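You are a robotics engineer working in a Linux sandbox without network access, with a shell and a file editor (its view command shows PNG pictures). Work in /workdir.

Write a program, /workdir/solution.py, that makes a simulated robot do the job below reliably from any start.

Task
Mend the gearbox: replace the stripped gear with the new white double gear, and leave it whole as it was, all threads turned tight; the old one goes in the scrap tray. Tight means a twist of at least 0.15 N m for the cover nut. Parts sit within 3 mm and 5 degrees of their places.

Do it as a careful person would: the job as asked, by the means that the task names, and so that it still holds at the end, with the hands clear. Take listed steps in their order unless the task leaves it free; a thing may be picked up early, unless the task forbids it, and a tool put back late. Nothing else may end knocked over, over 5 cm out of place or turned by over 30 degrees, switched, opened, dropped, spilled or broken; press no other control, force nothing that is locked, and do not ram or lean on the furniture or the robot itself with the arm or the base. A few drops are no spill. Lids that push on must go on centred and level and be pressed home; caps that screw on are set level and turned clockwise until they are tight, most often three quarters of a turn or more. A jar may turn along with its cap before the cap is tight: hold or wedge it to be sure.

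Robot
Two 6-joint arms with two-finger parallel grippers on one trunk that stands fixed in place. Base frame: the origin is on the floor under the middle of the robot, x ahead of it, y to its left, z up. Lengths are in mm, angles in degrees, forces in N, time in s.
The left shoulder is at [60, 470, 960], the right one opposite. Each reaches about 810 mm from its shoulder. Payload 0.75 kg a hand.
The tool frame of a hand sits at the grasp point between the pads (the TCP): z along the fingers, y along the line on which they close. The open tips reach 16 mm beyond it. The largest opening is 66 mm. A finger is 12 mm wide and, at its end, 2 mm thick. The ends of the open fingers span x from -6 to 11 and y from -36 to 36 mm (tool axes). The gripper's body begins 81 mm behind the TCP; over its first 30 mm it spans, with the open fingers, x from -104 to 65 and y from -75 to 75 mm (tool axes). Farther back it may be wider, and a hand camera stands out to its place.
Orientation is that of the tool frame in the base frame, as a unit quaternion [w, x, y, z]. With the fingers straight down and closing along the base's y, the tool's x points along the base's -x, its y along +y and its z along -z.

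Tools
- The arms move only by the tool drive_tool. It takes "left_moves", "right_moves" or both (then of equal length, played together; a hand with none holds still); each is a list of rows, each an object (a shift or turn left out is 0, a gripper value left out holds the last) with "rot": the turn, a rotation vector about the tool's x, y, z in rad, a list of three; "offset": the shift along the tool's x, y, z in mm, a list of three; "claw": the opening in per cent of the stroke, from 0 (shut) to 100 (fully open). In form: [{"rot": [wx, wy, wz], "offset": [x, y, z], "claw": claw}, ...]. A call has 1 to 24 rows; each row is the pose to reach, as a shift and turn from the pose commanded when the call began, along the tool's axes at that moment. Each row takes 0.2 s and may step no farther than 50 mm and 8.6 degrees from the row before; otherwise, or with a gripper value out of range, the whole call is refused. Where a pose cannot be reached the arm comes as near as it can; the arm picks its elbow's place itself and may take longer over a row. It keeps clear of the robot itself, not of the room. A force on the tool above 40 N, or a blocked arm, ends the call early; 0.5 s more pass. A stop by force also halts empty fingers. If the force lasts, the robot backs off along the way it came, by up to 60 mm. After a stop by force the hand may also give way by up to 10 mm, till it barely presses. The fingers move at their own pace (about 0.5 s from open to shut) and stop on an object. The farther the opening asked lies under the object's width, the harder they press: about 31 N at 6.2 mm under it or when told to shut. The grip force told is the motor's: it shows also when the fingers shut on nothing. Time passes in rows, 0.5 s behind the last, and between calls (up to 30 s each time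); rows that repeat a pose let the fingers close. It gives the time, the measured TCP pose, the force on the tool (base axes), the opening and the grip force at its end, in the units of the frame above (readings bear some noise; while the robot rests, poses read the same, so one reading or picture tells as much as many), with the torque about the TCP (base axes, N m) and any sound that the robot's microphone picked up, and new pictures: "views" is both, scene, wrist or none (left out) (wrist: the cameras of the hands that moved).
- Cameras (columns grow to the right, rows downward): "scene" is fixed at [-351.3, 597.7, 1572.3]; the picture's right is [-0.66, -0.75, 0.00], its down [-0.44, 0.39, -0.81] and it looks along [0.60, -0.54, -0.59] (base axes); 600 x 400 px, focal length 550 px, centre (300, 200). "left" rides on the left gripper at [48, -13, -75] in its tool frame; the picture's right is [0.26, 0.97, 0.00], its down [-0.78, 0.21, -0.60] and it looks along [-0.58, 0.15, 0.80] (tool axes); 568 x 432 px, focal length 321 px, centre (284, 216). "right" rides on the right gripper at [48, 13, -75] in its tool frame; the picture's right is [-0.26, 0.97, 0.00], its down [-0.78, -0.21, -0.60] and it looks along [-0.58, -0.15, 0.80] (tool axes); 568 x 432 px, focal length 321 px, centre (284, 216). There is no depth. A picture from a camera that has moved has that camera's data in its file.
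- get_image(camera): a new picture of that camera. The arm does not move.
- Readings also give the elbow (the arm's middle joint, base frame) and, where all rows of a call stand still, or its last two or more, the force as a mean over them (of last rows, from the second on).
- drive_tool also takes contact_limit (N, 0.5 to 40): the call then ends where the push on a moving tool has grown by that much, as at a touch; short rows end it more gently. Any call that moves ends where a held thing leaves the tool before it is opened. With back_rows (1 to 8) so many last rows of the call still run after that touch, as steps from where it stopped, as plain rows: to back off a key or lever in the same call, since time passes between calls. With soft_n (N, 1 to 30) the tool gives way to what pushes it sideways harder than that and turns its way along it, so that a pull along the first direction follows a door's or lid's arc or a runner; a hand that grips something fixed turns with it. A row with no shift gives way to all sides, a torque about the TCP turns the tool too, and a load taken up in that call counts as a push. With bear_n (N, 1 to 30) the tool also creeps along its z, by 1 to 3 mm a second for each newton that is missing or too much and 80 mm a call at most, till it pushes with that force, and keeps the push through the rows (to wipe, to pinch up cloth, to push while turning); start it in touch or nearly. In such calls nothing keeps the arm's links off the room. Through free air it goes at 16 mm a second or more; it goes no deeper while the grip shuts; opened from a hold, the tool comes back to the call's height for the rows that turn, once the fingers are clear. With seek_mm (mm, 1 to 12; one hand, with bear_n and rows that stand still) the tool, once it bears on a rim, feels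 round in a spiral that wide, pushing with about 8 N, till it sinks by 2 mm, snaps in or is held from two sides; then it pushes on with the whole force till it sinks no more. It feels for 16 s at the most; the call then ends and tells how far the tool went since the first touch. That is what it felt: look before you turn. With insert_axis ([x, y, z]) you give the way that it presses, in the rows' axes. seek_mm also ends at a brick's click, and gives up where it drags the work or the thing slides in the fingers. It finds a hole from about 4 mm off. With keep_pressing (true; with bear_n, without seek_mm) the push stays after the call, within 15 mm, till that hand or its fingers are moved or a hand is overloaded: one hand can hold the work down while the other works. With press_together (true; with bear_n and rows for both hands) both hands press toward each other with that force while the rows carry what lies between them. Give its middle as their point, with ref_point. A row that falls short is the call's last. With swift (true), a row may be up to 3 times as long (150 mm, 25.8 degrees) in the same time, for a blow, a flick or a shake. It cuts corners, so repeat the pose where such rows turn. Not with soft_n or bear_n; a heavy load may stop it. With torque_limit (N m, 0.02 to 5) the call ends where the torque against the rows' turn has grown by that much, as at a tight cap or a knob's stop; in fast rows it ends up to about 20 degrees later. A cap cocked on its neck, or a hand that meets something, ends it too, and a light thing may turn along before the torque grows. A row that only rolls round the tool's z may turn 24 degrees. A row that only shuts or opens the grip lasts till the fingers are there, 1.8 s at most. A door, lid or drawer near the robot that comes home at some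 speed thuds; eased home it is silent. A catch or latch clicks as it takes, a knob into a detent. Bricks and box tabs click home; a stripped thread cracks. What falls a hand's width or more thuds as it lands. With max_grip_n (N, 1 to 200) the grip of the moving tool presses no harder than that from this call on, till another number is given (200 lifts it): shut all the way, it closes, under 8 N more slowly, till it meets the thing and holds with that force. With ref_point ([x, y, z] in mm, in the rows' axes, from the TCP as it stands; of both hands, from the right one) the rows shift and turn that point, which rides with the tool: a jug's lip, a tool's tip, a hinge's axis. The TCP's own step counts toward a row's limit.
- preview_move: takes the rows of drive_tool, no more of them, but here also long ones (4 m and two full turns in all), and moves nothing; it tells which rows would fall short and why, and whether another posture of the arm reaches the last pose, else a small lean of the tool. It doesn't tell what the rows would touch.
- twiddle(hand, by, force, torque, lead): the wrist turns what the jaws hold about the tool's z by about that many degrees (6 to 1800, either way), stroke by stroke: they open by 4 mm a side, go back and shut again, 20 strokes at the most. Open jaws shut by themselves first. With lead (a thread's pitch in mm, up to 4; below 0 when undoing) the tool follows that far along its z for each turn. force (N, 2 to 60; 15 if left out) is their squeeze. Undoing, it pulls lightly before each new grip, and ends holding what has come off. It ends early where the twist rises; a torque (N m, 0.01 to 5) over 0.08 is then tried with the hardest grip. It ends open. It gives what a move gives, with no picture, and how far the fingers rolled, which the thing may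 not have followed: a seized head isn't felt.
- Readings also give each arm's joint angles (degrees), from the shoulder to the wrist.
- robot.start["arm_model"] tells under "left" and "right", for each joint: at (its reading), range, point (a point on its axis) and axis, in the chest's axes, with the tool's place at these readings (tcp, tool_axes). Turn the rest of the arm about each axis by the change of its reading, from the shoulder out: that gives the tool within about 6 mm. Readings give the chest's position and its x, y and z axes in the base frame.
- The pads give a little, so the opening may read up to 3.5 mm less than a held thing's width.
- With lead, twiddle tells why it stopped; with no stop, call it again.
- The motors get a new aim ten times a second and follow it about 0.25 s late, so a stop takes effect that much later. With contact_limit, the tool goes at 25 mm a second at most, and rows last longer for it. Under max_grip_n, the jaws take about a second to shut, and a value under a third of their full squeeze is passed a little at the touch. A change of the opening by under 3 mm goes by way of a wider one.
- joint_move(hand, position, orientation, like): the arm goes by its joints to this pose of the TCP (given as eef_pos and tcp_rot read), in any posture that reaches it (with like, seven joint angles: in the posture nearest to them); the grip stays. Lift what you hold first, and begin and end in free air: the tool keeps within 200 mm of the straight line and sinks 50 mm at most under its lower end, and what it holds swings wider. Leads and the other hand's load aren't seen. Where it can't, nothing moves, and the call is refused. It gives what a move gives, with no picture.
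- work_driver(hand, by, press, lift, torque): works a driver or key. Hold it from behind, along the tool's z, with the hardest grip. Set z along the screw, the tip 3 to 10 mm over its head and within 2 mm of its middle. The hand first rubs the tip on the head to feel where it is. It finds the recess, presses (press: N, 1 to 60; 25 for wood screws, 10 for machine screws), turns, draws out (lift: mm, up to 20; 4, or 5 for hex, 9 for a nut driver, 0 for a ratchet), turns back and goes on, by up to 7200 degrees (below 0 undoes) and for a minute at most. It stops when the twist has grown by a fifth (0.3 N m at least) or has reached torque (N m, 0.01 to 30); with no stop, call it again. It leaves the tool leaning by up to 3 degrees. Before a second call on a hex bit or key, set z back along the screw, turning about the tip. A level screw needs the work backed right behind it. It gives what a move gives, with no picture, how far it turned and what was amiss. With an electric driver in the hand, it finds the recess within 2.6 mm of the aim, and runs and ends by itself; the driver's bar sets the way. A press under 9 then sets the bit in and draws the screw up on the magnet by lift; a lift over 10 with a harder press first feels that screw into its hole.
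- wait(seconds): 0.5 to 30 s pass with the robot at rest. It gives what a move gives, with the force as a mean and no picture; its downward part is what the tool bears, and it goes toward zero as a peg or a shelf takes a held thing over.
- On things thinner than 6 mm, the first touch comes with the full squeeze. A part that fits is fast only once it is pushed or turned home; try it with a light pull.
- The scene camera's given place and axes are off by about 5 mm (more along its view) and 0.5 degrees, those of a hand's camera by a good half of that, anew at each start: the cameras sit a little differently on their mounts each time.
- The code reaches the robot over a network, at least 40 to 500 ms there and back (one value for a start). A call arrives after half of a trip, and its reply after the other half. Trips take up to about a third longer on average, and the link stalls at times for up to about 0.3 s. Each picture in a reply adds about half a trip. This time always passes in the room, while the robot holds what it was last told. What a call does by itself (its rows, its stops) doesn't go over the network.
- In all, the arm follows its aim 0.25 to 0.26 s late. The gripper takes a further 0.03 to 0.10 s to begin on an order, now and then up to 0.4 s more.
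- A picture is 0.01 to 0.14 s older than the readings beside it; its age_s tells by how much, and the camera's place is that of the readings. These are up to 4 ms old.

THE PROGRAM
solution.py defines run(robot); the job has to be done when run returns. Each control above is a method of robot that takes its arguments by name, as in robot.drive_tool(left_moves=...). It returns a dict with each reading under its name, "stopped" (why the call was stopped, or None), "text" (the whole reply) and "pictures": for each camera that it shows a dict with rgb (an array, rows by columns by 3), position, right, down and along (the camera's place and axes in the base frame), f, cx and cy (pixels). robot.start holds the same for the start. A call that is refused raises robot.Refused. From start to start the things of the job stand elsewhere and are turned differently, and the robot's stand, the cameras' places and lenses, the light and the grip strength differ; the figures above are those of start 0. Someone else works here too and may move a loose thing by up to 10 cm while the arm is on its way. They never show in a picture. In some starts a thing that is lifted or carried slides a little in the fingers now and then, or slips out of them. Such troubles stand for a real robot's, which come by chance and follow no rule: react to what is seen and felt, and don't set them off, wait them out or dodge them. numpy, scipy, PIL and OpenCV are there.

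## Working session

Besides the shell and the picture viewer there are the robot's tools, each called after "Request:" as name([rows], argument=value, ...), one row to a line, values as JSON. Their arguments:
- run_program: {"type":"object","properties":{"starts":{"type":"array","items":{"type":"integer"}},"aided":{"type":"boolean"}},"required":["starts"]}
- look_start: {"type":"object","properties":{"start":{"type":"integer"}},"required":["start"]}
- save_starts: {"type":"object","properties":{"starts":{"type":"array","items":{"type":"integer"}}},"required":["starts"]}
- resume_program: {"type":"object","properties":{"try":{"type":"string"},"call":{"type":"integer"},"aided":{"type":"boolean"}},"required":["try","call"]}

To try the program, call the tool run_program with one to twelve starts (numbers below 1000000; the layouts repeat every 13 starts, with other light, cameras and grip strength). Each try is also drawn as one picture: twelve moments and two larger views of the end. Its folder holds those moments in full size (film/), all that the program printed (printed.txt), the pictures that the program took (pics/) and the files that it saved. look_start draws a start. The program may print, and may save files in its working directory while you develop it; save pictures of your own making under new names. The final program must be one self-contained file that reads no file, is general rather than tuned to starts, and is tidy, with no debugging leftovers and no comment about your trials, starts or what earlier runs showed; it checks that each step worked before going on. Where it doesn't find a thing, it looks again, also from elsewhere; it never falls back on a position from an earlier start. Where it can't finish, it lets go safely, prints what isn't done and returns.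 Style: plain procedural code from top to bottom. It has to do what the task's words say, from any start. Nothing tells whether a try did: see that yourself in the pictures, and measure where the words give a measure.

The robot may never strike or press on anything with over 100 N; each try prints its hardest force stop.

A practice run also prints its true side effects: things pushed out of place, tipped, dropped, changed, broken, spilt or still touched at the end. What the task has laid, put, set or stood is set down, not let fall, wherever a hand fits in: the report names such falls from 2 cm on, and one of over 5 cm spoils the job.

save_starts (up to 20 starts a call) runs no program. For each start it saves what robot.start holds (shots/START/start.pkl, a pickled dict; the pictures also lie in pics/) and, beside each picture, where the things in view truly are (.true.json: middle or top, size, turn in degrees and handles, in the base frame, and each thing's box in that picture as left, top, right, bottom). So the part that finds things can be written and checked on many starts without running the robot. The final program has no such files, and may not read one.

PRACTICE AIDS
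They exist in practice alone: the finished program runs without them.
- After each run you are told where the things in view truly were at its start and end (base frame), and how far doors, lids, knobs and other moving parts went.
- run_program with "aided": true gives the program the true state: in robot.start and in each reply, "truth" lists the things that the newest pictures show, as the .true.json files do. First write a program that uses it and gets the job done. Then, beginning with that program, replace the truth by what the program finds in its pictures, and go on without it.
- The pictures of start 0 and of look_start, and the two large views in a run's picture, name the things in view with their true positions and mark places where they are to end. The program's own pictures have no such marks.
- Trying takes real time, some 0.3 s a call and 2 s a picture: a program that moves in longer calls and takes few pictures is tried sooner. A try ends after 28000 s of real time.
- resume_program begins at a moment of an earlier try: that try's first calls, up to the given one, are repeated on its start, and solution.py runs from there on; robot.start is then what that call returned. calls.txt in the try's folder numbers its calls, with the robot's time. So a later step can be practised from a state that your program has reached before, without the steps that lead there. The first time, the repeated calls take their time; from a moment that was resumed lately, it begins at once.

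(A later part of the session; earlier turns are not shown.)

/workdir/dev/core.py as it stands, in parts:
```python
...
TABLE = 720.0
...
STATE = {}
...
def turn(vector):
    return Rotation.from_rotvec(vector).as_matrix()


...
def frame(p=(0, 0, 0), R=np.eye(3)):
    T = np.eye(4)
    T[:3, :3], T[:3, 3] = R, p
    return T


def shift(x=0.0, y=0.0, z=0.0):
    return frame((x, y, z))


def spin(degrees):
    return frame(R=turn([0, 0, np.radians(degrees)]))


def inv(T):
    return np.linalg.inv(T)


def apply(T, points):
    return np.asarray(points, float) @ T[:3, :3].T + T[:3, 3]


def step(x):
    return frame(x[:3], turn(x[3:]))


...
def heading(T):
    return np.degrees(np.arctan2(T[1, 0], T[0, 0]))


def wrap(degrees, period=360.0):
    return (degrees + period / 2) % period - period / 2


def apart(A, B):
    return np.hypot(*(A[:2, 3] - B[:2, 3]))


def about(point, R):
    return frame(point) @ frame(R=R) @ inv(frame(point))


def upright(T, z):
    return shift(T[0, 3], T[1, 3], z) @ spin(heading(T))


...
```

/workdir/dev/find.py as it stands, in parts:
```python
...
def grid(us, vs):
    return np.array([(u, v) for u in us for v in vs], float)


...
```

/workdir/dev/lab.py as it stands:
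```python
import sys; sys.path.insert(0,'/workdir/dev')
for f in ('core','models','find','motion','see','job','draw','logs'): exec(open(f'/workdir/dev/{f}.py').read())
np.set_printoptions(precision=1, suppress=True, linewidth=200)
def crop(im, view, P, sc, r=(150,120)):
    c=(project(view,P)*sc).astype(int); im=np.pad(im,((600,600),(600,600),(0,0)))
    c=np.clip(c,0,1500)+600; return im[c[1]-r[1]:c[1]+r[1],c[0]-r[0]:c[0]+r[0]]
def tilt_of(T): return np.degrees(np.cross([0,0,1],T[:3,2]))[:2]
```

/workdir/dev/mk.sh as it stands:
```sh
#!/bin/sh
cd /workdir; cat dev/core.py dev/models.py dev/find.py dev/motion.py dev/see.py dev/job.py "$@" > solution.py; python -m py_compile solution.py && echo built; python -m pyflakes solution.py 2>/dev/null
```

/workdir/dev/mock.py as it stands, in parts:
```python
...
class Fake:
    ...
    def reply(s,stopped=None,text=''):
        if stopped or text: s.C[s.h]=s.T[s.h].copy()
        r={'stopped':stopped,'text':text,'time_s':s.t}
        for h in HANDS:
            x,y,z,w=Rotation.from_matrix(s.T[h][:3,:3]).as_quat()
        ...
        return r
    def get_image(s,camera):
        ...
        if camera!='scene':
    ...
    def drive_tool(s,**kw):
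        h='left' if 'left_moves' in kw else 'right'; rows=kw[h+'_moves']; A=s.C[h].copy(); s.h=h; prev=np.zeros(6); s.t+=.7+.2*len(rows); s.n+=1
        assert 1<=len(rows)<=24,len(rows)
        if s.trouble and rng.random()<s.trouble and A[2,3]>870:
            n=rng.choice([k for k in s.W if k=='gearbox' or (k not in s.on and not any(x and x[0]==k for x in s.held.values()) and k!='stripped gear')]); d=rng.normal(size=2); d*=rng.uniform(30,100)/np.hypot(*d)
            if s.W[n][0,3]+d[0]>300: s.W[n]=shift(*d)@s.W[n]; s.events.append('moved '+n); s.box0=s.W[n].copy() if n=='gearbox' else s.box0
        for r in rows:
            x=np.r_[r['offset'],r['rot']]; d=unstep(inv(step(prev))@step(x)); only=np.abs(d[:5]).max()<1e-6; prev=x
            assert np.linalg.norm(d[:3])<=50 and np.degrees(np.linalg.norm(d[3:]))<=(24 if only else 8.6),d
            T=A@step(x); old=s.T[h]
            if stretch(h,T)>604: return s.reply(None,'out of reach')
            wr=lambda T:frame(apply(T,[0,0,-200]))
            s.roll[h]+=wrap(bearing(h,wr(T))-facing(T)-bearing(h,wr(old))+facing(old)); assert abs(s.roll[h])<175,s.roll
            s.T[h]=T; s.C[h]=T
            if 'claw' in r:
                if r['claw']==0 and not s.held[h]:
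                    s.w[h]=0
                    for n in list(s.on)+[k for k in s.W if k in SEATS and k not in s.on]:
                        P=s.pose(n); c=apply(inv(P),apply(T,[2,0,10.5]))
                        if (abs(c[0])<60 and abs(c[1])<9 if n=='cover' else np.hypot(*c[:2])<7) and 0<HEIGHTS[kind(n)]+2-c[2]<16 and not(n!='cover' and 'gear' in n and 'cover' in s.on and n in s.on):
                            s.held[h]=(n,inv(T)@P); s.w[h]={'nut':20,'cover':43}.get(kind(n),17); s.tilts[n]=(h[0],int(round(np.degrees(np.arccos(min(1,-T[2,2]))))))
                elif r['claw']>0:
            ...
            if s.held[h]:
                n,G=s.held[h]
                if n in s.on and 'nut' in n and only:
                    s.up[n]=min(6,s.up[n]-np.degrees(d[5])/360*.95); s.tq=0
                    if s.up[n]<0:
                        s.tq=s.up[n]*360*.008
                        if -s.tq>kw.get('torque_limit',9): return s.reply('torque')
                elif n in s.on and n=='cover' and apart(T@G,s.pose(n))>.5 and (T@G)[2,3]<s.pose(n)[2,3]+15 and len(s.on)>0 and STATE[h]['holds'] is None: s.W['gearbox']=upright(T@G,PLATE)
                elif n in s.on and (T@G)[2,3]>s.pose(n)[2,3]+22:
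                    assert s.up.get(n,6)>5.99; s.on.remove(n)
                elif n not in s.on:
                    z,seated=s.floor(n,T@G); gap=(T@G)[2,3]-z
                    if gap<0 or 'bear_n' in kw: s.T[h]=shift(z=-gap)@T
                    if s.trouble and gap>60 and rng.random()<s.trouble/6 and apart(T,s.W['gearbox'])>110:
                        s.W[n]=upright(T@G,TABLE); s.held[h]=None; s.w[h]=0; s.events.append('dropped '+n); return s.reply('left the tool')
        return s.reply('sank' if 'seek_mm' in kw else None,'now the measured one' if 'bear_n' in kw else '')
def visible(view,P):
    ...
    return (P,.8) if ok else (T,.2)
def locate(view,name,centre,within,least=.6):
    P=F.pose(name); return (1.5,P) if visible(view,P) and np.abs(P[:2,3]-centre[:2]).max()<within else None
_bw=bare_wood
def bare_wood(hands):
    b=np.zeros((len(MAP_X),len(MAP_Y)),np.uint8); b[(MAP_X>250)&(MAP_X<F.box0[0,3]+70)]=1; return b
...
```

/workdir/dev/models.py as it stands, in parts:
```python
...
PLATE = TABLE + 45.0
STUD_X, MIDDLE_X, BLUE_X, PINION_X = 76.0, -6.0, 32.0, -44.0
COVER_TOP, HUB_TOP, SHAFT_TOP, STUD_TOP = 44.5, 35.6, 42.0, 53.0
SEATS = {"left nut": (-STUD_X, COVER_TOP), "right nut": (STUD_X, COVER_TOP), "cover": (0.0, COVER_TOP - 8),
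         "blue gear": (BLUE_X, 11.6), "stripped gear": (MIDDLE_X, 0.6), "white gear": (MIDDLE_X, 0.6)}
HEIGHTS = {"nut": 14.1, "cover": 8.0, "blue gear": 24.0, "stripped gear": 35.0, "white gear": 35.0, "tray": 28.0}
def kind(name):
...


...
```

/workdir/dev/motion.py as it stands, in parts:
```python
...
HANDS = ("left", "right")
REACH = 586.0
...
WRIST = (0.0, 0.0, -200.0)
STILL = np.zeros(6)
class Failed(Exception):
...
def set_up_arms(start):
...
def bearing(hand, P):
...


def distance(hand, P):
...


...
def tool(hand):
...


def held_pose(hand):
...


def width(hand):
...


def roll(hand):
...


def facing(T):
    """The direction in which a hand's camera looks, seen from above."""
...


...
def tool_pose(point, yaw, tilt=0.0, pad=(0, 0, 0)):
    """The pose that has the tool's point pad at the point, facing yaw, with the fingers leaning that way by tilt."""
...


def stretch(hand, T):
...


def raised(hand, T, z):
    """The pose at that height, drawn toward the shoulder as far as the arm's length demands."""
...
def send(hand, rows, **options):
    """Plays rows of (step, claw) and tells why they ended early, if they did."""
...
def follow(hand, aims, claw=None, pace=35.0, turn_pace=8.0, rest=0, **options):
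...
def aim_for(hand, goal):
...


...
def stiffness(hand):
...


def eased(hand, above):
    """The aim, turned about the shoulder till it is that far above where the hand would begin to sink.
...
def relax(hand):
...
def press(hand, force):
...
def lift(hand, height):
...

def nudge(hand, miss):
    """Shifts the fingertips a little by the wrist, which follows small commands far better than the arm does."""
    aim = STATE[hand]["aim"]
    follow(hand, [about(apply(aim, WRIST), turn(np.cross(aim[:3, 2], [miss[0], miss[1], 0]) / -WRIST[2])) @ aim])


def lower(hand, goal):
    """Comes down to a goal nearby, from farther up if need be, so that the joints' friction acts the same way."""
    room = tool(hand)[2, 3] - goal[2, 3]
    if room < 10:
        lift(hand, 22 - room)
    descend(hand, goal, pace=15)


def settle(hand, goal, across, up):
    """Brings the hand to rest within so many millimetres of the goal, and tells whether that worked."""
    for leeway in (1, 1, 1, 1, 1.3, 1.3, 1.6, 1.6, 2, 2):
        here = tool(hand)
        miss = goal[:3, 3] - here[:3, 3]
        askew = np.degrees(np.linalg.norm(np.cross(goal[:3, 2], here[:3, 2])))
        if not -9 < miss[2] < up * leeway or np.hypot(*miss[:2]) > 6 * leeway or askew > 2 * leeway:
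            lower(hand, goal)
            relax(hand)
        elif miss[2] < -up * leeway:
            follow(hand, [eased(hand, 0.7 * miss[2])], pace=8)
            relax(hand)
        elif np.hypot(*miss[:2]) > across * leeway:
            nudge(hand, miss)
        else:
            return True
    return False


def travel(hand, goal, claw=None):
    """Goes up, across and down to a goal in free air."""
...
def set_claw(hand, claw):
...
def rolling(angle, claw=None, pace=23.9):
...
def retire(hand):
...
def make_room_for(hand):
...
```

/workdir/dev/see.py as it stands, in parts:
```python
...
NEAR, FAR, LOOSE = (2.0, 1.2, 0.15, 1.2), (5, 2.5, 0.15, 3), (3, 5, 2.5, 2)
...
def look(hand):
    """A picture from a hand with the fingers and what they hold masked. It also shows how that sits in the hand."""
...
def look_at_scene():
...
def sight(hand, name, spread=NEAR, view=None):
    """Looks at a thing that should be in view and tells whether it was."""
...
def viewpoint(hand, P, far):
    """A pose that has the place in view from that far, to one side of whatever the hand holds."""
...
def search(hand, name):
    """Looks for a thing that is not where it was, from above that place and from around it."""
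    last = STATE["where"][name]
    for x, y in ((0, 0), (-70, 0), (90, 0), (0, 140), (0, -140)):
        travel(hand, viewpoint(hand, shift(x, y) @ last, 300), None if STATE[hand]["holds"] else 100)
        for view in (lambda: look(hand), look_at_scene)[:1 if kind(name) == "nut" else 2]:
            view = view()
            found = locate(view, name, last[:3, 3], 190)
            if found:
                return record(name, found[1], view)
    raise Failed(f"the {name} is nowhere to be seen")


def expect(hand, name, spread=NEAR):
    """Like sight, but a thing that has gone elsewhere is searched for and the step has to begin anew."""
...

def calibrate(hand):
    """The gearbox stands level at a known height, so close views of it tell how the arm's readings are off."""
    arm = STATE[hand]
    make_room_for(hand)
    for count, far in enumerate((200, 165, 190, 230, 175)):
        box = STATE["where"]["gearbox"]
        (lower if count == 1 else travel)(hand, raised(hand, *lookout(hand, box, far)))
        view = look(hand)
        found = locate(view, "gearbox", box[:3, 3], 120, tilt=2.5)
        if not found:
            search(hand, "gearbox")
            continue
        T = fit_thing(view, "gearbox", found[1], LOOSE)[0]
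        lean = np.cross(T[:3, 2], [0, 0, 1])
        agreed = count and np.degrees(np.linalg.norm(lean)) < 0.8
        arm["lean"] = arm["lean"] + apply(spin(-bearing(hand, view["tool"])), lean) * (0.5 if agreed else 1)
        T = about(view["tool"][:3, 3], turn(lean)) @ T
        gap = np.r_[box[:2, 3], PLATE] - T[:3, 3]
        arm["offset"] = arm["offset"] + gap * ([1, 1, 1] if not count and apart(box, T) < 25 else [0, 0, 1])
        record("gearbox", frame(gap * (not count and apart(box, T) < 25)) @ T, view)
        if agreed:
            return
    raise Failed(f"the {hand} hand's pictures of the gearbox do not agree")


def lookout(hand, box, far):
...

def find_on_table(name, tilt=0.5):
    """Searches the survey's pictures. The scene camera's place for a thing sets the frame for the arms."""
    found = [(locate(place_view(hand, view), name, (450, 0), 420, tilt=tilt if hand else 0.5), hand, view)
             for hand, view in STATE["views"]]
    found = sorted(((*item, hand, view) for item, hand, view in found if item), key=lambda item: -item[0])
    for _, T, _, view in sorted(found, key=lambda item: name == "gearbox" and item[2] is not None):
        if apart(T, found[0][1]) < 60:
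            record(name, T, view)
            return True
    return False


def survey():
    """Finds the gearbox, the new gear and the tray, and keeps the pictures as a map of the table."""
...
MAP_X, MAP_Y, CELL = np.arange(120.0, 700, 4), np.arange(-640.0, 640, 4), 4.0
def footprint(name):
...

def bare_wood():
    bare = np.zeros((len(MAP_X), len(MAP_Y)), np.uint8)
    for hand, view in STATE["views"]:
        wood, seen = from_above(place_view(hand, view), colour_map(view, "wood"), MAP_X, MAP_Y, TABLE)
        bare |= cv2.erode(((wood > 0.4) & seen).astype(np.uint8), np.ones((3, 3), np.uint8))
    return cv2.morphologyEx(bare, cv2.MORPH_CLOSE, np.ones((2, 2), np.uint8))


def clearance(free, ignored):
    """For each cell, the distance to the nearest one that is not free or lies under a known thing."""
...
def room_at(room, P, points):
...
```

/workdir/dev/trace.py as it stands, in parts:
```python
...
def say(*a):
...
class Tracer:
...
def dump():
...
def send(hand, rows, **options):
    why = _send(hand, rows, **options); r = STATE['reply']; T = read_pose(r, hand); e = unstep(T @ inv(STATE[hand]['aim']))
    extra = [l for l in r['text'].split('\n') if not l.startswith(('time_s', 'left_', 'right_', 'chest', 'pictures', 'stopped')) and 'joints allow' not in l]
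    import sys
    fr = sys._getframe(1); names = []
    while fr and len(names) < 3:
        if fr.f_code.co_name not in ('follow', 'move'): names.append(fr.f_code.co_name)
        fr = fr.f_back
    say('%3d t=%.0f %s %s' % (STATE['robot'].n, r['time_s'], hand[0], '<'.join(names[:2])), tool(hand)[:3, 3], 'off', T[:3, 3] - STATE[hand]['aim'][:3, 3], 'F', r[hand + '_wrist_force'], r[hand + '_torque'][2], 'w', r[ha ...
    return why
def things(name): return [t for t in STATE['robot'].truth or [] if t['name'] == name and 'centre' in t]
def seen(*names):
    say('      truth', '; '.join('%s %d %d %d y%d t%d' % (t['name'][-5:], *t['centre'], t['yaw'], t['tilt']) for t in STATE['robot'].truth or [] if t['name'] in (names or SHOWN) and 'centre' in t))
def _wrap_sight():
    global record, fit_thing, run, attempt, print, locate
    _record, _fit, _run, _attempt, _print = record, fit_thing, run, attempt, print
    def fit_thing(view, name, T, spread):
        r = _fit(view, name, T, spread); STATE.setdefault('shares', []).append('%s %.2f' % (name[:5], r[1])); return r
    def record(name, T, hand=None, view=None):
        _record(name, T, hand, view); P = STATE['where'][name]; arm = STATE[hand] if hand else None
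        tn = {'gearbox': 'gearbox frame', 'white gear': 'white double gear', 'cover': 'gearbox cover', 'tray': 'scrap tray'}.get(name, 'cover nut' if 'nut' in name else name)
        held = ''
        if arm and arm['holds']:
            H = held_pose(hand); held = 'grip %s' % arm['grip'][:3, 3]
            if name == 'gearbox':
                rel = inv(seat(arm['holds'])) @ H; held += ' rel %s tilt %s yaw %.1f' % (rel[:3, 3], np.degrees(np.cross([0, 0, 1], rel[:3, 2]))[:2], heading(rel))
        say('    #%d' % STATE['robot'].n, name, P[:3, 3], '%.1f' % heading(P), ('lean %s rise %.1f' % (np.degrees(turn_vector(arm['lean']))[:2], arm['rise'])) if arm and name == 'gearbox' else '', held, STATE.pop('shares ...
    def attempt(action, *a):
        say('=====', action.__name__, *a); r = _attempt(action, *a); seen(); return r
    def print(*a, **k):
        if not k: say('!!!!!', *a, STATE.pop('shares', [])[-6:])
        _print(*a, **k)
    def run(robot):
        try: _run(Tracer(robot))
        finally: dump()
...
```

```bash
cd /workdir; python - <<'E'
s=open('dev/see.py').read()
a=s.index("def calibrate(hand):"); b=s.index("def find_on_table")
s=s[:a]+'''def calibrate(hand):
    """The gearbox stands level at a known height, so close views of it tell how the arm's readings are off."""
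    arm, views = STATE[hand], 0
    make_room_for(hand)
    for far in (200, 165, 190, 230, 175):
        box = STATE["where"]["gearbox"]
        travel(hand, viewpoint(hand, shift(z=35) @ box, far))
        view = look(hand)
        found = locate(view, "gearbox", box[:3, 3], 120, tilt=2.5)
        if not found:
            search(hand, "gearbox")
            continue
        T, views = fit_thing(view, "gearbox", found[1], LOOSE)[0], views + 1
        lean = np.cross(T[:3, 2], [0, 0, 1])
        arm["lean"] = arm["lean"] + apply(spin(-bearing(hand, view["tool"])), lean) / min(views, 2)
        T = about(view["tool"][:3, 3], turn(lean)) @ T
        if views > 1 and np.degrees(np.linalg.norm(lean)) < 1:
            place = box if apart(box, T) < 25 else T
            arm["offset"] = np.r_[place[:2, 3], PLATE] - T[:3, 3]
            STATE["where"]["gearbox"] = upright(frame(arm["offset"]) @ T, PLATE)
            return
    raise Failed(f"the {hand} hand's pictures of the gearbox do not agree")


'''+s[b:]
s=s.replace('''        for view in (lambda: look(hand), look_at_scene)[:1 if kind(name) == "nut" else 2]:
            view = view()
            found = locate(view, name, last[:3, 3], 190)
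            if found:
                return record(name, found[1], view)
''','''        view = look(hand)
        found = locate(view, name, last[:3, 3], 190)
        if not found and kind(name) != "nut":
            view = look_at_scene()
            found = locate(view, name, last[:3, 3], 190)
        if found:
            return record(name, found[1], view)
''')
open('dev/see.py','w').write(s)
s=open('dev/motion.py').read()
a=s.index("def nudge("); b=s.index("def lower(")
s=s[:a]+'''def nudge(hand, miss, swing):
    """Shifts the fingertips a little by the wrist, which follows small commands far better than the arm does."""
    aim = STATE[hand]["aim"]
    bend = turn(np.cross(aim[:3, 2], [miss[0], miss[1], 0]) / -WRIST[2])
    follow(hand, [about(apply(aim, WRIST), bend) @ aim @ spin(-swing)])


'''+s[b:]
s=s.replace('''def settle(hand, goal, across, up):
    """Brings the hand to rest within so many millimetres of the goal, and tells whether that worked."""''','''def settle(hand, goal, across, up, round_by=10.0):
    """Brings the hand to rest within so many millimetres and degrees of the goal, and tells whether that worked."""''')
s=s.replace('''        miss = goal[:3, 3] - here[:3, 3]
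        askew''','''        miss, swing = goal[:3, 3] - here[:3, 3], wrap(facing(goal) - facing(here))
        askew''')
s=s.replace('''        elif np.hypot(*miss[:2]) > across * leeway:
            nudge(hand, miss)''','''        elif np.hypot(*miss[:2]) > across * leeway or abs(swing) > round_by * leeway:
            nudge(hand, miss, swing if abs(swing) > round_by else 0)''')
open('dev/motion.py','w').write(s)
E
cat > dev/job.py <<'E'


# ---------------------------------------------------------------- taking and setting down

NUTS = ("left nut", "right nut")
THREAD = 6.0
STROKE = 330.0
ADVANCE = 0.87
AJAR = 50


def seat(name, z=None):
    level = SEATS[name][1] + STATE["slack"].get(name, 0.0)
    return STATE["where"]["gearbox"] @ shift(SEATS[name][0], 0, level if z is None else z)


def entry(name):
    return SHAFT_TOP if name.endswith("gear") else STUD_TOP


def hover(name):
    return seat(name, entry(name) + 4.5)


def height(hand):
    return held_pose(hand)[2, 3] - STATE["where"]["gearbox"][2, 3]


def holder(name):
    return next((hand for hand in HANDS if STATE[hand]["holds"] == name), None)


def opening(name):
    return 100 if name == "cover" else AJAR


def grip_pose(hand, name, P, tilt, flip=0):
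    """The hand's pose for a part at P: on the hub of a gear, else low on its sides."""
    tips = {"nut": 4.5, "cover": 2.5}.get(kind(name), HEIGHTS[kind(name)] - 10)
    over_tips = 5.5 * np.cos(np.radians(tilt)) + 6 * np.sin(np.radians(tilt))
    yaw = heading(P) + flip if name == "cover" else bearing(hand, P)
    return tool_pose(apply(P, [0, 0, tips + over_tips]), yaw, tilt, (3, 0, 10.5))


def choose_grip(name, *places, hands=HANDS):
    """The hand, and the least tilt, with which a part can be held at all of the places."""
    options = []
    for hand in hands:
        for flip in (0, 180) if name == "cover" else (0,):
            for tilt in range(0, 49, 2):
                poses = [grip_pose(hand, name, P, tilt, flip) for P in places]
                swing = max(abs(wrap(facing(T) - bearing(hand, T))) for T in poses)
                longest = max(stretch(hand, T) for T in poses)
                if longest <= REACH and swing < 150:
                    options.append((10 * tilt + 0.1 * longest + 0.2 * swing, hand, tilt, flip))
                    break
    return min(options)[1:] if options else None


def come_down(hand, name, goal, tolerance, claw=None, back=(55, 22)):
    """Approaches goal(), which follows what is seen of the named thing, and settles there.
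    An empty hand comes along its fingers, a full one from straight above."""
    def short(by):
        T = shift(z=by) @ goal() if STATE[hand]["holds"] else goal() @ shift(z=-by)
        return raised(hand, T, T[2, 3])

    make_room_for(hand)
    for _ in range(2):
        known = goal()
        travel(hand, short(back[0]), claw)
        expect(hand, name, FAR)
        if apart(known, goal()) < 10:
            break
    lower(hand, short(back[1]))
    expect(hand, name)
    lower(hand, goal())
    relax(hand)
    for _ in range(3):
        expect(hand, name)
        known = tool(hand)
        if settle(hand, goal(), *tolerance) and np.linalg.norm(known[:3, 3] - tool(hand)[:3, 3]) < 8:
            return
    raise Failed(f"the {hand} hand does not settle at the {name}")


def shut_on(hand, name):
    why = set_claw(hand, 0)
    size = {"nut": 21, "cover": 43}.get(kind(name), 17)
    if why or abs(width(hand) - size) > 2.5 + 1.5 * (name == "cover"):
        set_claw(hand, opening(name))
        lift(hand, 30)
        raise Failed(f"the fingers missed the {name}")


def take_hold(hand, name, P):
    shut_on(hand, name)
    grip = inv(tool(hand)) @ P
    grip[1, 3] = 0.0
    if name != "cover":
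        grip = grip @ spin(facing(tool(hand)) - heading(P))
    STATE[hand].update(holds=name, grip=grip)


def let_go(hand, name):
    STATE[hand]["holds"] = None
    relax(hand)
    set_claw(hand, opening(name))
    lift(hand, 35)


def placing(hand, P, swing=0.0):
    """The hand's pose that has the held part at P. With a round part it faces away from the shoulder, plus swing."""
    T = P @ inv(STATE[hand]["grip"])
    if STATE[hand]["holds"] == "cover":
        return T
    return about(P[:3, 3], spin(bearing(hand, P) + swing - facing(T))[:3, :3]) @ T


def touch_down(hand, P):
    """Lowers the held part from above P until it meets something, and tells whether it then stands at P."""
    goal = shift(z=-3 - 8 / stiffness(hand)) @ placing(hand, P)
    for _ in range(2):
        touched = follow(hand, [aim_for(hand, goal)], pace=5, contact_limit=8)
        if held_pose(hand)[2, 3] - P[2, 3] < 6 or not touched:
            break
    return held_pose(hand)[2, 3] - P[2, 3] < 6


def park(hand, next_hand=None):
    name = STATE[hand]["holds"]
    make_room_for(hand)
    P = parking_place(hand, next_hand or hand)
    travel(hand, shift(z=35) @ placing(hand, P))
    look(hand)
    if not touch_down(hand, P):
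        STATE["blocked"].append((name, P))
        lift(hand, 30)
        raise Failed(f"something lies under the {name}")
    STATE["where"][name] = upright(held_pose(hand), TABLE)
    let_go(hand, name)
    if not sight(hand, name):
        search(hand, name)


def pick_up(name, hand, tilt, flip):
    come_down(hand, name, lambda: grip_pose(hand, name, STATE["where"][name], tilt, flip), (2.0, 2.2), opening(name))
    if name == "cover":
        follow(hand, [eased(hand, -3)], pace=8)
        relax(hand)
    take_hold(hand, name, STATE["where"][name])
    del STATE["where"][name]
    lift(hand, 30)
    look(hand)


def fetch(name, target):
    """Gets a part into a hand that can take it to target(), setting it down nearer on the way if need be."""
    for _ in range(4):
        hand = holder(name)
        if hand and stretch(hand, placing(hand, target())) < REACH + 8:
            return hand
        nearest = min(HANDS, key=lambda h: stretch(h, grip_pose(h, name, target(), 0)))
        if hand:
            park(hand, nearest)
        if kind(name) == "nut":
            bring_within_reach()
        grip = choose_grip(name, STATE["where"][name], target())
        if not grip or grip[1] > (0 if kind(name) == "nut" else 48):
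            grip = choose_grip(name, STATE["where"][name], hands=[nearest]) or choose_grip(name, STATE["where"][name])
        if not grip:
            break
        pick_up(name, *grip)
    raise Failed(f"the {name} lies out of reach")


def parking_place(hand, next_hand):
    """A clear place on the table for the held part, not far off and well within reach of the next hand."""
    name, here = STATE[hand]["holds"], tool(hand)
    room = clearance(bare_wood(), name)
    outline = np.vstack([footprint(name), grid((0,), (-45, 45) if name == "cover" else (-22, 22))])
    to_box, offset, places = inv(STATE["where"]["gearbox"]), heading(held_pose(hand)) - facing(here), []
    for x, y in grid(np.arange(290, 640, 10), np.arange(-560, 561, 10)):
        place = shift(x, y, TABLE)
        u, v, _ = apply(to_box, place[:3, 3])
        from_box = np.hypot(max(0, abs(u) - STUD_X), v)
        if from_box < 85 or room_at(room, place, grid((0,), (0,))) < 18 or distance(hand, place) < 260:
            continue
        merit = 0.4 * min(from_box, 120) - 0.12 * apart(place, here) - 0.25 * max(0, distance(next_hand, place) - 470)
        for swing in (-60, -30, 0, 30, 60) if name == "cover" else (0,):
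            P = place @ spin(bearing(hand, place) + swing + offset)
            gap = room_at(room, P, outline)
            if gap >= 8:
                places.append((merit + min(gap, 40) - 0.03 * abs(swing), P))
    for _, P in sorted(places, key=lambda item: -item[0]):
        if stretch(hand, placing(hand, P)) < REACH - 15:
            return P
    raise Failed(f"there is no room on the table for the {name}")


# ---------------------------------------------------------------- sliding the gearbox

def stud_stretch(hand, box, name):
    return stretch(hand, grip_pose(hand, name, box @ shift(SEATS[name][0], 0, STUD_TOP + 4.5), 0))


def studs_stretch(box):
    return max(min(stud_stretch(hand, box, name) for hand in HANDS) for name in NUTS)


def nearer_place():
    """The closest clear place for the gearbox at which an upright hand reaches each stud."""
    box = STATE["where"]["gearbox"]
    table = np.zeros((len(MAP_X), len(MAP_Y)), np.uint8)
    wood = cv2.morphologyEx(bare_wood(), cv2.MORPH_OPEN, np.ones((7, 7), np.uint8))
    cv2.fillConvexPoly(table, cv2.convexHull(cv2.findNonZero(wood)), 1)
    room = clearance(table, "gearbox")
    shifts = [(x, y, a) for x in range(-120, 21, 5) for y in range(-80, 81, 5) for a in range(-18, 19, 6)]
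    for x, y, a in sorted(shifts, key=lambda s: np.hypot(s[0], s[1]) + 0.8 * abs(s[2])):
        P = shift(x, y) @ box @ spin(a)
        if room_at(room, P, footprint("gearbox")) > 12 and studs_stretch(P) < REACH - 10:
            return P
    raise Failed("there is no room to draw the gearbox nearer")


def slide_gearbox(destination):
    """Takes the gearbox by its cover and slides it over the table to destination()."""
    grip = choose_grip("cover", seat("cover"), destination() @ shift(z=SEATS["cover"][1]))
    if not grip:
        raise Failed("the gearbox is out of reach")
    hand, tilt, flip = grip
    come_down(hand, "gearbox", lambda: grip_pose(hand, "cover", seat("cover"), tilt, flip), (3, 2.2), 100)
    before, goal = STATE["where"]["gearbox"], destination()
    shut_on(hand, "cover")
    start = tool(hand)
    for _ in range(2):
        rest = goal @ inv(before) @ start @ inv(tool(hand))
        follow(hand, [upright(rest, 0) @ STATE[hand]["aim"]], pace=5, turn_pace=2)
    STATE["where"]["gearbox"] = upright(tool(hand) @ inv(start) @ before, before[2, 3])
    press(hand, 3)
    let_go(hand, "cover")
    sight(hand, "gearbox", FAR)
    STATE["slid"] = STATE["slid"] @ inv(before) @ STATE["where"]["gearbox"]


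def bring_within_reach():
    if studs_stretch(STATE["where"]["gearbox"]) > REACH:
        slide_gearbox(nearer_place)


def slide_back():
    slid = STATE["slid"]
    if apart(slid, shift()) > 35 or abs(heading(slid)) > 22:
        slide_gearbox(lambda: STATE["where"]["gearbox"] @ inv(slid))


# ---------------------------------------------------------------- the cover nuts

def round_nut(hand, name, yaw):
    """The pose that has the pads round a nut on its stud, and their tips clear of the cover."""
    T = tool_pose(seat(name, COVER_TOP + 6.5 + 0.6 * STATE["slack"][name])[:3, 3], yaw, 0, (1.2, 0, 16))
    if stretch(hand, T) > REACH + 10:
        raise Failed(f"the {name} is too far away")
    return T


def go_to_nut(name):
    bring_within_reach()
    hand = min(HANDS, key=lambda h: stud_stretch(h, STATE["where"]["gearbox"], name))
    way = bearing(hand, seat(name))
    yaw = way + wrap(heading(seat(name)) - way, 180)
    come_down(hand, "gearbox", lambda: round_nut(hand, name, yaw), (3, 2.2), AJAR)
    return hand


def new_grip(hand, name, at_roll):
    """Opens, rolls back, centres the fingers on the nut as it is then seen and shuts them again."""
    send(hand, [(STILL, AJAR)] + rolling(at_roll - roll(hand), AJAR))
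    known = seat(name)
    T, share = fit_thing(look(hand), name, known, (2.5, 0.8, 0.15, 0))
    if share > 0.55:
        STATE["where"]["gearbox"] = shift(*(T - known)[:2, 3]) @ STATE["where"]["gearbox"]
    if share <= 0.55 or not settle(hand, round_nut(hand, name, facing(tool(hand))), 1.1, 2.5):
        leave_nut(hand)
        raise Failed(f"the fingers are not round the {name}")
    shut_on(hand, name)


def leave_nut(hand):
    relax(hand)
    send(hand, [(STILL, AJAR)] + rolling(-roll(hand), AJAR))
    lift(hand, 35)


def unscrew(hand, name):
    for _ in range(int(np.ceil((THREAD - STATE["slack"][name]) / ADVANCE)) + 1):
        new_grip(hand, name, STROKE / 2)
        if not STATE["slack"][name]:
            press(hand, 10)
            send(hand, rolling(-40, pace=6))
            relax(hand)
        send(hand, rolling(-STROKE / 2 - roll(hand)))
        STATE["slack"][name] = min(THREAD, STATE["slack"][name] + ADVANCE)
    new_grip(hand, name, 0)


def tighten(name):
    hand = go_to_nut(name)
    for _ in range(12):
        new_grip(hand, name, -STROKE / 2)
        why = send(hand, rolling(STROKE, pace=23.9 if STATE["slack"][name] > 2 else 13.8), torque_limit=0.1)
        STATE["slack"][name] = max(0.0, STATE["slack"][name] - ADVANCE * (roll(hand) / STROKE + 0.5))
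        if why and pull_tight(hand, name):
            STATE["slack"][name] = 0.0
            leave_nut(hand)
            sight(hand, "gearbox", FAR)
            return
    raise Failed(f"the {name} does not come tight")


def pull_tight(hand, name):
    """Turns a nut on slowly, pressing down so that the gearbox stays put. Tells whether it came tight."""
    new_grip(hand, name, min(roll(hand), 100))
    press(hand, 12)
    return send(hand, rolling(45, pace=3), torque_limit=0.25)


# ---------------------------------------------------------------- taking off and putting on

def take_off(name, onward=None):
    """Lifts a part off the gearbox, in a grip that also suits the place where it goes next."""
    if kind(name) == "nut":
        hand = go_to_nut(name)
        unscrew(hand, name)
    else:
        grip = choose_grip(name, seat(name), *([] if onward is None else [onward])) or choose_grip(name, seat(name))
        if not grip:
            raise Failed(f"the {name} is out of reach")
        hand, tilt, flip = grip
        come_down(hand, "gearbox", lambda: grip_pose(hand, name, seat(name), tilt, flip), (1.8, 2.2), opening(name))
    take_hold(hand, name, seat(name))
    start = tool(hand)
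    STATE["fitted"].remove(name)
    lift(hand, entry(name) - height(hand) + 12)
    view = look(hand)
    box, share = fit_thing(view, "gearbox", STATE["where"]["gearbox"], LOOSE)
    if share > 0.55 and (inv(box) @ held_pose(hand))[2, 3] < entry(name):
        follow(hand, [aim_for(hand, start)], pace=5)
        STATE["fitted"].add(name)
        if kind(name) == "nut":
            STATE["slack"][name] = THREAD - 2 * ADVANCE
        let_go(hand, name)
        raise Failed(f"the {name} has not come free")
    sight(hand, "gearbox", view=view)
    return hand


def press_on(hand, turns=(), rest=2, **options):
    """Bears down on the held part while turning it about its own axis by each of the angles in turn."""
    aim = STATE[hand]["aim"]
    axis = held_pose(hand)[:3, 3] - tool(hand)[:3, 3] + aim[:3, 3]
    aims = [about(axis, spin(angle)[:3, :3]) @ aim for angle in turns] or [aim]
    follow(hand, aims, rest=rest, bear_n=5, insert_axis=(-aim[2, :3]).tolist(), **options)


def best_swing(hand, name):
    """The held part hides least of the gearbox where the camera looks across it."""
    across = wrap(heading(seat(name)) + 90 - bearing(hand, seat(name)), 180)
    for swing in np.linspace(np.clip(across, -60, 60), 0, 7):
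        if stretch(hand, placing(hand, hover(name), swing)) < REACH + 2:
            break
    return swing


def put_on(name):
    hand = fetch(name, lambda: hover(name))
    home, swing = SEATS[name][1] + THREAD * (kind(name) == "nut"), best_swing(hand, name)
    come_down(hand, "gearbox", lambda: placing(hand, hover(name), swing), (0.8, 2.5, 0.4 if name == "cover" else 10),
              back=(42, 18))
    follow(hand, [eased(hand, 0)])
    press_on(hand, rest=int((entry(name) - home) / 3) + 5)
    for tries_left in range(4, -1, -1):
        sight(hand, "gearbox")
        if height(hand) < home + 2.2 and apart(held_pose(hand), seat(name)) < (2.2 if kind(name) == "nut" else 6):
            break
        if not tries_left or apart(held_pose(hand), seat(name)) > 6:
            lift(hand, entry(name) - height(hand) + 25)
            search(hand, "gearbox")
            raise Failed(f"the {name} did not go on")
        if height(hand) > entry(name) - 3:
            press_on(hand, seek_mm=4)
        elif name == "cover":
            press_on(hand, (1.5, -1.5, 0), turn_pace=0.5)
        else:
            press_on(hand, (12, -12, 0), turn_pace=3)
    if kind(name) == "nut":
        STATE["slack"][name] = THREAD
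    STATE["fitted"].add(name)
    let_go(hand, name)
    sight(hand, "gearbox")


def remove(name):
    hand = take_off(name) if name in STATE["fitted"] else holder(name)
    if hand:
        park(hand)


def scrap(name):
    def floor():
        return upright(STATE["where"]["tray"], TABLE + 4)

    if name in STATE["fitted"]:
        take_off(name, floor())
    hand = fetch(name, floor)
    make_room_for(hand)
    search(hand, "tray")
    hand = fetch(name, floor)
    travel(hand, shift(z=40) @ placing(hand, floor()))
    look(hand)
    if not touch_down(hand, floor()):
        lift(hand, 30)
        raise Failed(f"the {name} does not stand in the tray")
    STATE["where"][name] = upright(held_pose(hand), TABLE + 4)
    let_go(hand, name)
    search(hand, "tray")
    if not sight(hand, name, FAR):
        search(hand, name)
    if apart(STATE["where"][name], floor()) > 32:
        raise Failed(f"the {name} is not in the tray")


def refit(name):
    if name not in STATE["fitted"]:
        put_on(name)
    if kind(name) == "nut":
        tighten(name)


def attempt(action, *arguments):
    """Does a step, beginning it anew from how things then are whenever something goes wrong."""
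    for tries_left in range(4, -1, -1):
        try:
            return action(*arguments)
        except Failed as trouble:
            if not tries_left:
                raise
            print("Once more:", trouble)


def run(robot):
    STATE.update(robot=robot, reply=robot.start, where={}, views=[], blocked=[], slid=shift(),
                 slack=dict.fromkeys(NUTS, 0.0), fitted={*NUTS, "cover", "blue gear", "stripped gear"})
    set_up_arms(robot.start)
    steps = [(remove, name) for name in (*NUTS, "cover", "blue gear")] + [(scrap, "stripped gear")]
    steps += [(refit, name) for name in ("white gear", "blue gear", "cover", *NUTS[::-1])] + [(slide_back,)]
    try:
        survey()
        while steps:
            attempt(*steps[0])
            steps.pop(0)
        for hand in HANDS:
            retire(hand)
    except Failed as trouble:
        print("Stopped:", trouble)
E
python - <<'E'
s=open('/workdir/dev/trace.py').read()
a=s.index("def _wrap_sight():")
s=s[:a]+'''TN = {'gearbox': 'gearbox frame', 'white gear': 'white double gear', 'cover': 'gearbox cover', 'tray': 'scrap tray', 'left nut': 'cover nut', 'right nut': 'cover nut'}
def near_truth(name, P, tag):
    ts = sorted(things(TN.get(name, name)), key=lambda t: np.hypot(*(np.array(t['centre'][:2]) - P[:2, 3])))
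    return ' '.join('%s(%d %d %d y%d t%d)' % (tag, *t['centre'], t['yaw'], t['tilt']) for t in ts[:1])
def _wrap_sight():
    global record, fit_thing, run, attempt, print, calibrate, new_grip, settle
    _record, _fit, _run, _attempt, _print, _calibrate, _settle = record, fit_thing, run, attempt, print, calibrate, settle
    def fit_thing(view, name, T, spread):
        r = _fit(view, name, T, spread); STATE.setdefault('shares', []).append('%s %.2f' % (name[:2], r[1]))
        import sys
        if sys._getframe(1).f_code.co_name in ('new_grip', 'calibrate', 'take_off', 'seated'):
            d = inv(T) @ r[0]
            say('    #%d' % STATE['robot'].n, sys._getframe(1).f_code.co_name, name, 'd', d[:3, 3], 'tilt', np.degrees(np.cross([0, 0, 1], r[0][:3, 2]))[:2], 'in tool', (inv(view['tool']) @ r[0])[:3, 3], 'slack %.1f' % STATE['slack'].get(name, 0), STATE.pop('shares', [])[-2:], near_truth(name, T, 'T'), near_truth('gearbox', T, 'B') if name != 'gearbox' else '')
        return r
    def record(name, T, view):
        _record(name, T, view); P = STATE['where'][name]; held = ''
        for hand in HANDS:
            n = STATE[hand]['holds']
            if n:
                H = held_pose(hand); held = 'grip %s' % STATE[hand]['grip'][:3, 3]
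                if name == 'gearbox':
                    rel = inv(seat(n, SEATS[n][1])) @ H; held += ' rel %s tilt %s' % (rel[:3, 3], np.degrees(np.cross([0, 0, 1], rel[:3, 2]))[:2]) + (' yaw %.1f' % heading(rel) if n == 'cover' else '')
                held += ' ' + near_truth(n, H, 'H')
        say('    #%d' % STATE['robot'].n, name, P[:3, 3], '%.1f' % heading(P), STATE.pop('shares', [])[-2:], near_truth(name, P, 'T'), held)
    def calibrate(hand):
        _calibrate(hand); say('  calibrated', hand, np.degrees(STATE[hand]['lean']), STATE[hand]['offset'])
    def settle(hand, goal, *a):
        before = goal[:3, 3] - tool(hand)[:3, 3]; n = STATE['robot'].n; r = _settle(hand, goal, *a)
        if STATE['robot'].n > n: say('      settled', r, before, '->', goal[:3, 3] - tool(hand)[:3, 3], 'slant %.1f swing %.1f' % (np.degrees(np.linalg.norm(np.cross(goal[:3, 2], tool(hand)[:3, 2]))), wrap(facing(goal) - facing(tool(hand)))))
        return r
    def attempt(action, *a):
        say('=====', action.__name__, *a); r = _attempt(action, *a); seen(); return r
    def print(*a, **k):
        if not k: say('!!!!!', *a, STATE.pop('shares', [])[-6:])
        _print(*a, **k)
    def run(robot):
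        try: _run(Tracer(robot))
        finally: dump()
_wrap_sight()
'''
s=s.replace("('follow', 'move')","('follow', 'descend')")
open('/workdir/dev/trace.py','w').write(s)
s=open('/workdir/dev/mock.py').read()
s=s.replace("def locate(view,name,centre,within,least=.6):","def locate(view,name,centre,within,least=.6,tilt=0):").replace("def bare_wood(hands):","def bare_wood():")
s=s.replace("if gap<0 or 'bear_n' in kw: s.T[h]=shift(z=-gap)@T","if gap<0 or 'bear_n' in kw: s.T[h]=shift(z=-gap)@T\n                    if gap<0 and 'contact_limit' in kw: return s.reply('touch')")
s=s.replace("T=A@step(x); old=s.T[h]","""C=A@step(x); old=s.T[h]
            r0=distance(h,C); pl=.05*r0; dz=np.clip(old[2,3]-C[2,3],7-pl,7); T=about(STATE[h]['shoulder'],turn(apply(spin(bearing(h,C)),[0,1,0])*-dz/r0))@C
            if stretch(h,C)>604: return s.reply(None,'out of reach')""").replace("s.T[h]=T; s.C[h]=T","s.T[h]=T; s.C[h]=C")
s=s.replace("return s.reply('sank' if 'seek_mm' in kw else None,'now the measured one' if 'bear_n' in kw else '')","""if 'bear_n' in kw: s.C[h]=shift(z=s.T[h][2,3]-7-5/stiffness(h)-s.C[h][2,3])@s.C[h]
        return s.reply('sank' if 'seek_mm' in kw else None)""")
open('/workdir/dev/mock.py','w').write(s)
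E
dev/mk.sh dev/trace.py; time python dev/mock.py 0 0 13 2>&1 | cut -c1-400
```

```text
built
0 BAD t=333 calls=170 pics=62 box moved 14 0  [] ['Once more: the left nut has not come free', 'Once more: the left nut has not come free', 'Once more: the left nut has not come free', 'Once more: the left nut has not come free', 'Stopped: the left nut has not come free']
1 BAD t=317 calls=162 pics=58 box moved 0 0  [] ['Once more: the left nut has not come free', 'Once more: the left nut has not come free', 'Once more: the left nut has not come free', 'Once more: the left nut has not come free', 'Stopped: the left nut has not come free']
2 BAD t=319 calls=159 pics=58 box moved 0 0  [] ['Once more: the left nut has not come free', 'Once more: the left nut has not come free', 'Once more: the left nut has not come free', 'Once more: the left nut has not come free', 'Stopped: the left nut has not come free']
3 BAD t=341 calls=172 pics=62 box moved 11 -0  [] ['Once more: the left nut has not come free', 'Once more: the left nut has not come free', 'Once more: the left nut has not come free', 'Once more: the left nut has not come free', 'Stopped: the left nut has not come free']
4 BAD t=321 calls=162 pics=58 box moved 0 0  [] ['Once more: the left nut has not come free', 'Once more: the left nut has not come free', 'Once more: the left nut has not come free', 'Once more: the left nut has not come free', 'Stopped: the left nut has not come free']
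5 BAD t=318 calls=159 pics=58 box moved 0 0  [] ['Once more: the left nut has not come free', 'Once more: the left nut has not come free', 'Once more: the left nut has not come free', 'Once more: the left nut has not come free', 'Stopped: the left nut has not come free']
6 BAD t=315 calls=159 pics=58 box moved 0 0  [] ['Once more: the left nut has not come free', 'Once more: the left nut has not come free', 'Once more: the left nut has not come free', 'Once more: the left nut has not come free', 'Stopped: the left nut has not come free']
7 BAD t=338 calls=171 pics=62 box moved 32 -12  [] ['Once more: the left nut has not come free', 'Once more: the left nut has not come free', 'Once more: the left nut has not come free', 'Once more: the left nut has not come free', 'Stopped: the left nut has not come free']
8 BAD t=315 calls=159 pics=58 box moved 0 0  [] ['Once more: the left nut has not come free', 'Once more: the left nut has not come free', 'Once more: the left nut has not come free', 'Once more: the left nut has not come free', 'Stopped: the left nut has not come free']
9 BAD t=320 calls=162 pics=58 box moved 0 0  [] ['Once more: the left nut has not come free', 'Once more: the left nut has not come free', 'Once more: the left nut has not come free', 'Once more: the left nut has not come free', 'Stopped: the left nut has not come free']
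10 BAD t=314 calls=159 pics=58 box moved 0 0  [] ['Once more: the left nut has not come free', 'Once more: the left nut has not come free', 'Once more: the left nut has not come free', 'Once more: the left nut has not come free', 'Stopped: the left nut has not come free']
11 BAD t=343 calls=172 pics=62 box moved 33 -18  [] ['Once more: the left nut has not come free', 'Once more: the left nut has not come free', 'Once more: the left nut has not come free', 'Once more: the left nut has not come free', 'Stopped: the left nut has not come free']
12 BAD t=332 calls=173 pics=62 box moved 2 12  [] ['Once more: the left nut has not come free', 'Once more: the left nut has not come free', 'Once more: the left nut has not come free', 'Once more: the left nut has not come free', 'Stopped: the left nut has not come free']
real	0m11.381s
user	0m11.812s
sys	0m1.320s
```

```bash
cd /workdir; sed -i "s/(T@G)\[2,3\]>s.pose(n)\[2,3\]+22:/(T@G)[2,3]>s.pose(n)[2,3]+(8 if 'nut' in n else 14):/" dev/mock.py; python dev/mock.py 0 0 13 2>&1 | cut -c1-300
```

```text
0 BAD t=400 calls=196 pics=92 box moved 14 0 left :l1 right:r1 blue :l2 white:r18 [] ['Once more: the white gear did not go on', 'Once more: the white gear did not go on', 'Once more: the white gear did not go on', 'Once more: the white gear did not go on', 'Stopped: the white gear did not go on']
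1 BAD t=400 calls=190 pics=88 box moved 0 0 left :l1 right:r1 [] ['Once more: the white gear did not go on', 'Once more: the white gear did not go on', 'Once more: the white gear did not go on', 'Once more: the white gear did not go on', 'Stopped: the white gear did not go on']
2 BAD t=386 calls=185 pics=88 box moved 0 0 left :l1 right:r1 blue :l4 white:r18 [] ['Once more: the white gear did not go on', 'Once more: the white gear did not go on', 'Once more: the white gear did not go on', 'Once more: the white gear did not go on', 'Stopped: the white gear did not go on']
3 BAD t=414 calls=198 pics=92 box moved 11 -0 left :l1 right:r1 strip:l12 [] ['Once more: the white gear did not go on', 'Once more: the white gear did not go on', 'Once more: the white gear did not go on', 'Once more: the white gear did not go on', 'Stopped: the white gear did not go on']
4 BAD t=232 calls=113 pics=43 box moved 0 0 left :l1 right:l1 [] ['Once more: there is no room on the table for the cover', 'Once more: there is no room on the table for the cover', 'Once more: there is no room on the table for the cover', 'Once more: there is no room on the table for the cover', 'S
5 BAD t=396 calls=187 pics=88 box moved 0 0 left :l1 right:r1 white:r8 [] ['Once more: the white gear did not go on', 'Once more: the white gear did not go on', 'Once more: the white gear did not go on', 'Once more: the white gear did not go on', 'Stopped: the white gear did not go on']
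6 BAD t=396 calls=187 pics=88 box moved 0 0 left :l1 right:r1 white:r6 [] ['Once more: the white gear did not go on', 'Once more: the white gear did not go on', 'Once more: the white gear did not go on', 'Once more: the white gear did not go on', 'Stopped: the white gear did not go on']
7 BAD t=416 calls=199 pics=92 box moved 32 -12 left :r1 right:r1 strip:l44 [] ['Once more: the white gear did not go on', 'Once more: the white gear did not go on', 'Once more: the white gear did not go on', 'Once more: the white gear did not go on', 'Stopped: the white gear did not go on']
8 BAD t=388 calls=185 pics=88 box moved 0 0 left :l1 right:r1 strip:l12 [] ['Once more: the white gear did not go on', 'Once more: the white gear did not go on', 'Once more: the white gear did not go on', 'Once more: the white gear did not go on', 'Stopped: the white gear did not go on']
9 BAD t=382 calls=186 pics=88 box moved 0 0 left :l1 right:l1 white:r22 [] ['Once more: the white gear did not go on', 'Once more: the white gear did not go on', 'Once more: the white gear did not go on', 'Once more: the white gear did not go on', 'Stopped: the white gear did not go on']
10 BAD t=396 calls=187 pics=88 box moved 0 0 left :l1 right:r1 cover:l8 blue :r2 strip:l6 white:r6 [] ['Once more: the white gear did not go on', 'Once more: the white gear did not go on', 'Once more: the white gear did not go on', 'Once more: the white gear did not go on', 'Stopped: the white gear 
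11 BAD t=419 calls=198 pics=92 box moved 33 -18 left :l1 right:r1 strip:l24 white:r12 [] ['Once more: the white gear did not go on', 'Once more: the white gear did not go on', 'Once more: the white gear did not go on', 'Once more: the white gear did not go on', 'Stopped: the white gear did not go on
12 BAD t=402 calls=199 pics=92 box moved 2 12 left :l1 right:r1 white:r14 [] ['Once more: the white gear did not go on', 'Once more: the white gear did not go on', 'Once more: the white gear did not go on', 'Once more: the white gear did not go on', 'Stopped: the white gear did not go on']
```

```bash
cd /workdir; python - <<'E'
s=open('/workdir/dev/mock.py').read()
s=s.replace("            if stretch(h,C)>604:","            if 'bear_n' in kw: T=old\n            if stretch(h,C)>604:")
open('/workdir/dev/mock.py','w').write(s)
E
python dev/mock.py 0 0 13 2>&1 | cut -c1-300
```

```text
0 OK t=609 calls=307 pics=132 box moved 14 0 right:r1 blue :l4 white:r18 [] []
1 OK t=604 calls=299 pics=128 box moved 0 0 left :l1 right:r1 cover:l1 [] []
2 OK t=597 calls=296 pics=128 box moved 0 0 right:r1 blue :l6 white:r18 [] []
3 OK t=609 calls=307 pics=132 box moved 11 -0 left :l1 right:r1 strip:l12 [] []
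4 BAD t=232 calls=113 pics=43 box moved 0 0 left :l1 right:l1 [] ['Once more: there is no room on the table for the cover', 'Once more: there is no room on the table for the cover', 'Once more: there is no room on the table for the cover', 'Once more: there is no room on the table for the cover', 'S
5 OK t=606 calls=298 pics=128 box moved 0 0 right:r1 white:r8 [] []
6 OK t=603 calls=298 pics=128 box moved 0 0 left :l1 right:r1 cover:l1 white:r6 [] []
7 OK t=602 calls=305 pics=132 box moved 32 -12 left :r1 right:r1 strip:l44 [] []
8 OK t=586 calls=294 pics=128 box moved 0 0 left :l1 right:r1 strip:l12 [] []
9 OK t=582 calls=293 pics=128 box moved 0 0 right:l1 cover:l1 white:r22 [] []
10 OK t=603 calls=298 pics=128 box moved 0 0 left :l1 right:r1 cover:l8 blue :r2 strip:l6 white:r6 [] []
11 OK t=612 calls=307 pics=132 box moved 33 -18 right:r1 strip:l24 white:r12 [] []
12 OK t=609 calls=308 pics=132 box moved 2 12 cover:l1 left :l1 right:r1 white:r14 [] []
```

```bash
cd /workdir; cat > dev/ex10.py <<'E'

_full = run
def probe(hand, tag, angle, count):
    for k in range(count):
        why = send(hand, rolling(angle) + [(np.r_[0, 0, 0, 0, 0, np.radians(angle)], None)] * 2); r = STATE['reply']
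        STATE['robot'].get_image(camera=hand)
        P = tool(hand); nut = sorted(things('cover nut'), key=lambda t: np.hypot(*(np.array(t['centre'][:2]) - P[:2, 3])))[0]; box = things('gearbox frame')
        say('PROBE', tag, k, 'roll %.1f cmd %.1f' % (roll(hand), wrap(facing(P) - facing(STATE[hand]['aim']))), 'tq', r[hand + '_torque'][2], 'Fz', r[hand + '_wrist_force'][2], 'nut', nut['yaw'], nut['centre'][2], 'box', box and box[0]['yaw'], 'w', width(hand), [v for k, v in r.items() if 'sound' in k or 'heard' in k])
def run(robot):
    box = [t for t in robot.start['truth'] if t['name'] == 'gearbox frame'][0]['centre']
    if min(np.hypot(box[0] - x, box[1] - y) for x, y in ((338, 27), (411, 13))) > 6:
        return _full(robot)
    robot = Tracer(robot)
    STATE.update(robot=robot, reply=robot.start, where={}, views=[], blocked=[], slid=shift(),
                 slack=dict.fromkeys(NUTS, 0.0), fitted={*NUTS, "cover", "blue gear", "stripped gear"})
    try:
        set_up_arms(robot.start); survey()
        for name in NUTS:
            hand = go_to_nut(name); new_grip(hand, name, 0); press(hand, 12)
            probe(hand, 'undo', -3, 10); probe(hand, 'do', 3, 22)
            relax(hand); new_grip(hand, name, 0); send(hand, rolling(-40, pace=6)); new_grip(hand, name, -60)
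            say('FAST', send(hand, rolling(200, pace=13.8), torque_limit=0.1)); probe(hand, 'after', 0.01, 1)
            say('PULL', pull_tight(hand, name)); probe(hand, 'after', 0.01, 1)
            new_grip(hand, name, 0); press(hand, 28); probe(hand, 'hard', 4, 14)
            leave_nut(hand); sight(hand, 'gearbox', FAR)
            P = upright(shift(-95 if name == 'left nut' else 95) @ seat(name), TABLE) if False else None
    finally: dump()
E
dev/mk.sh dev/trace.py dev/ex10.py
```

```text
built
```

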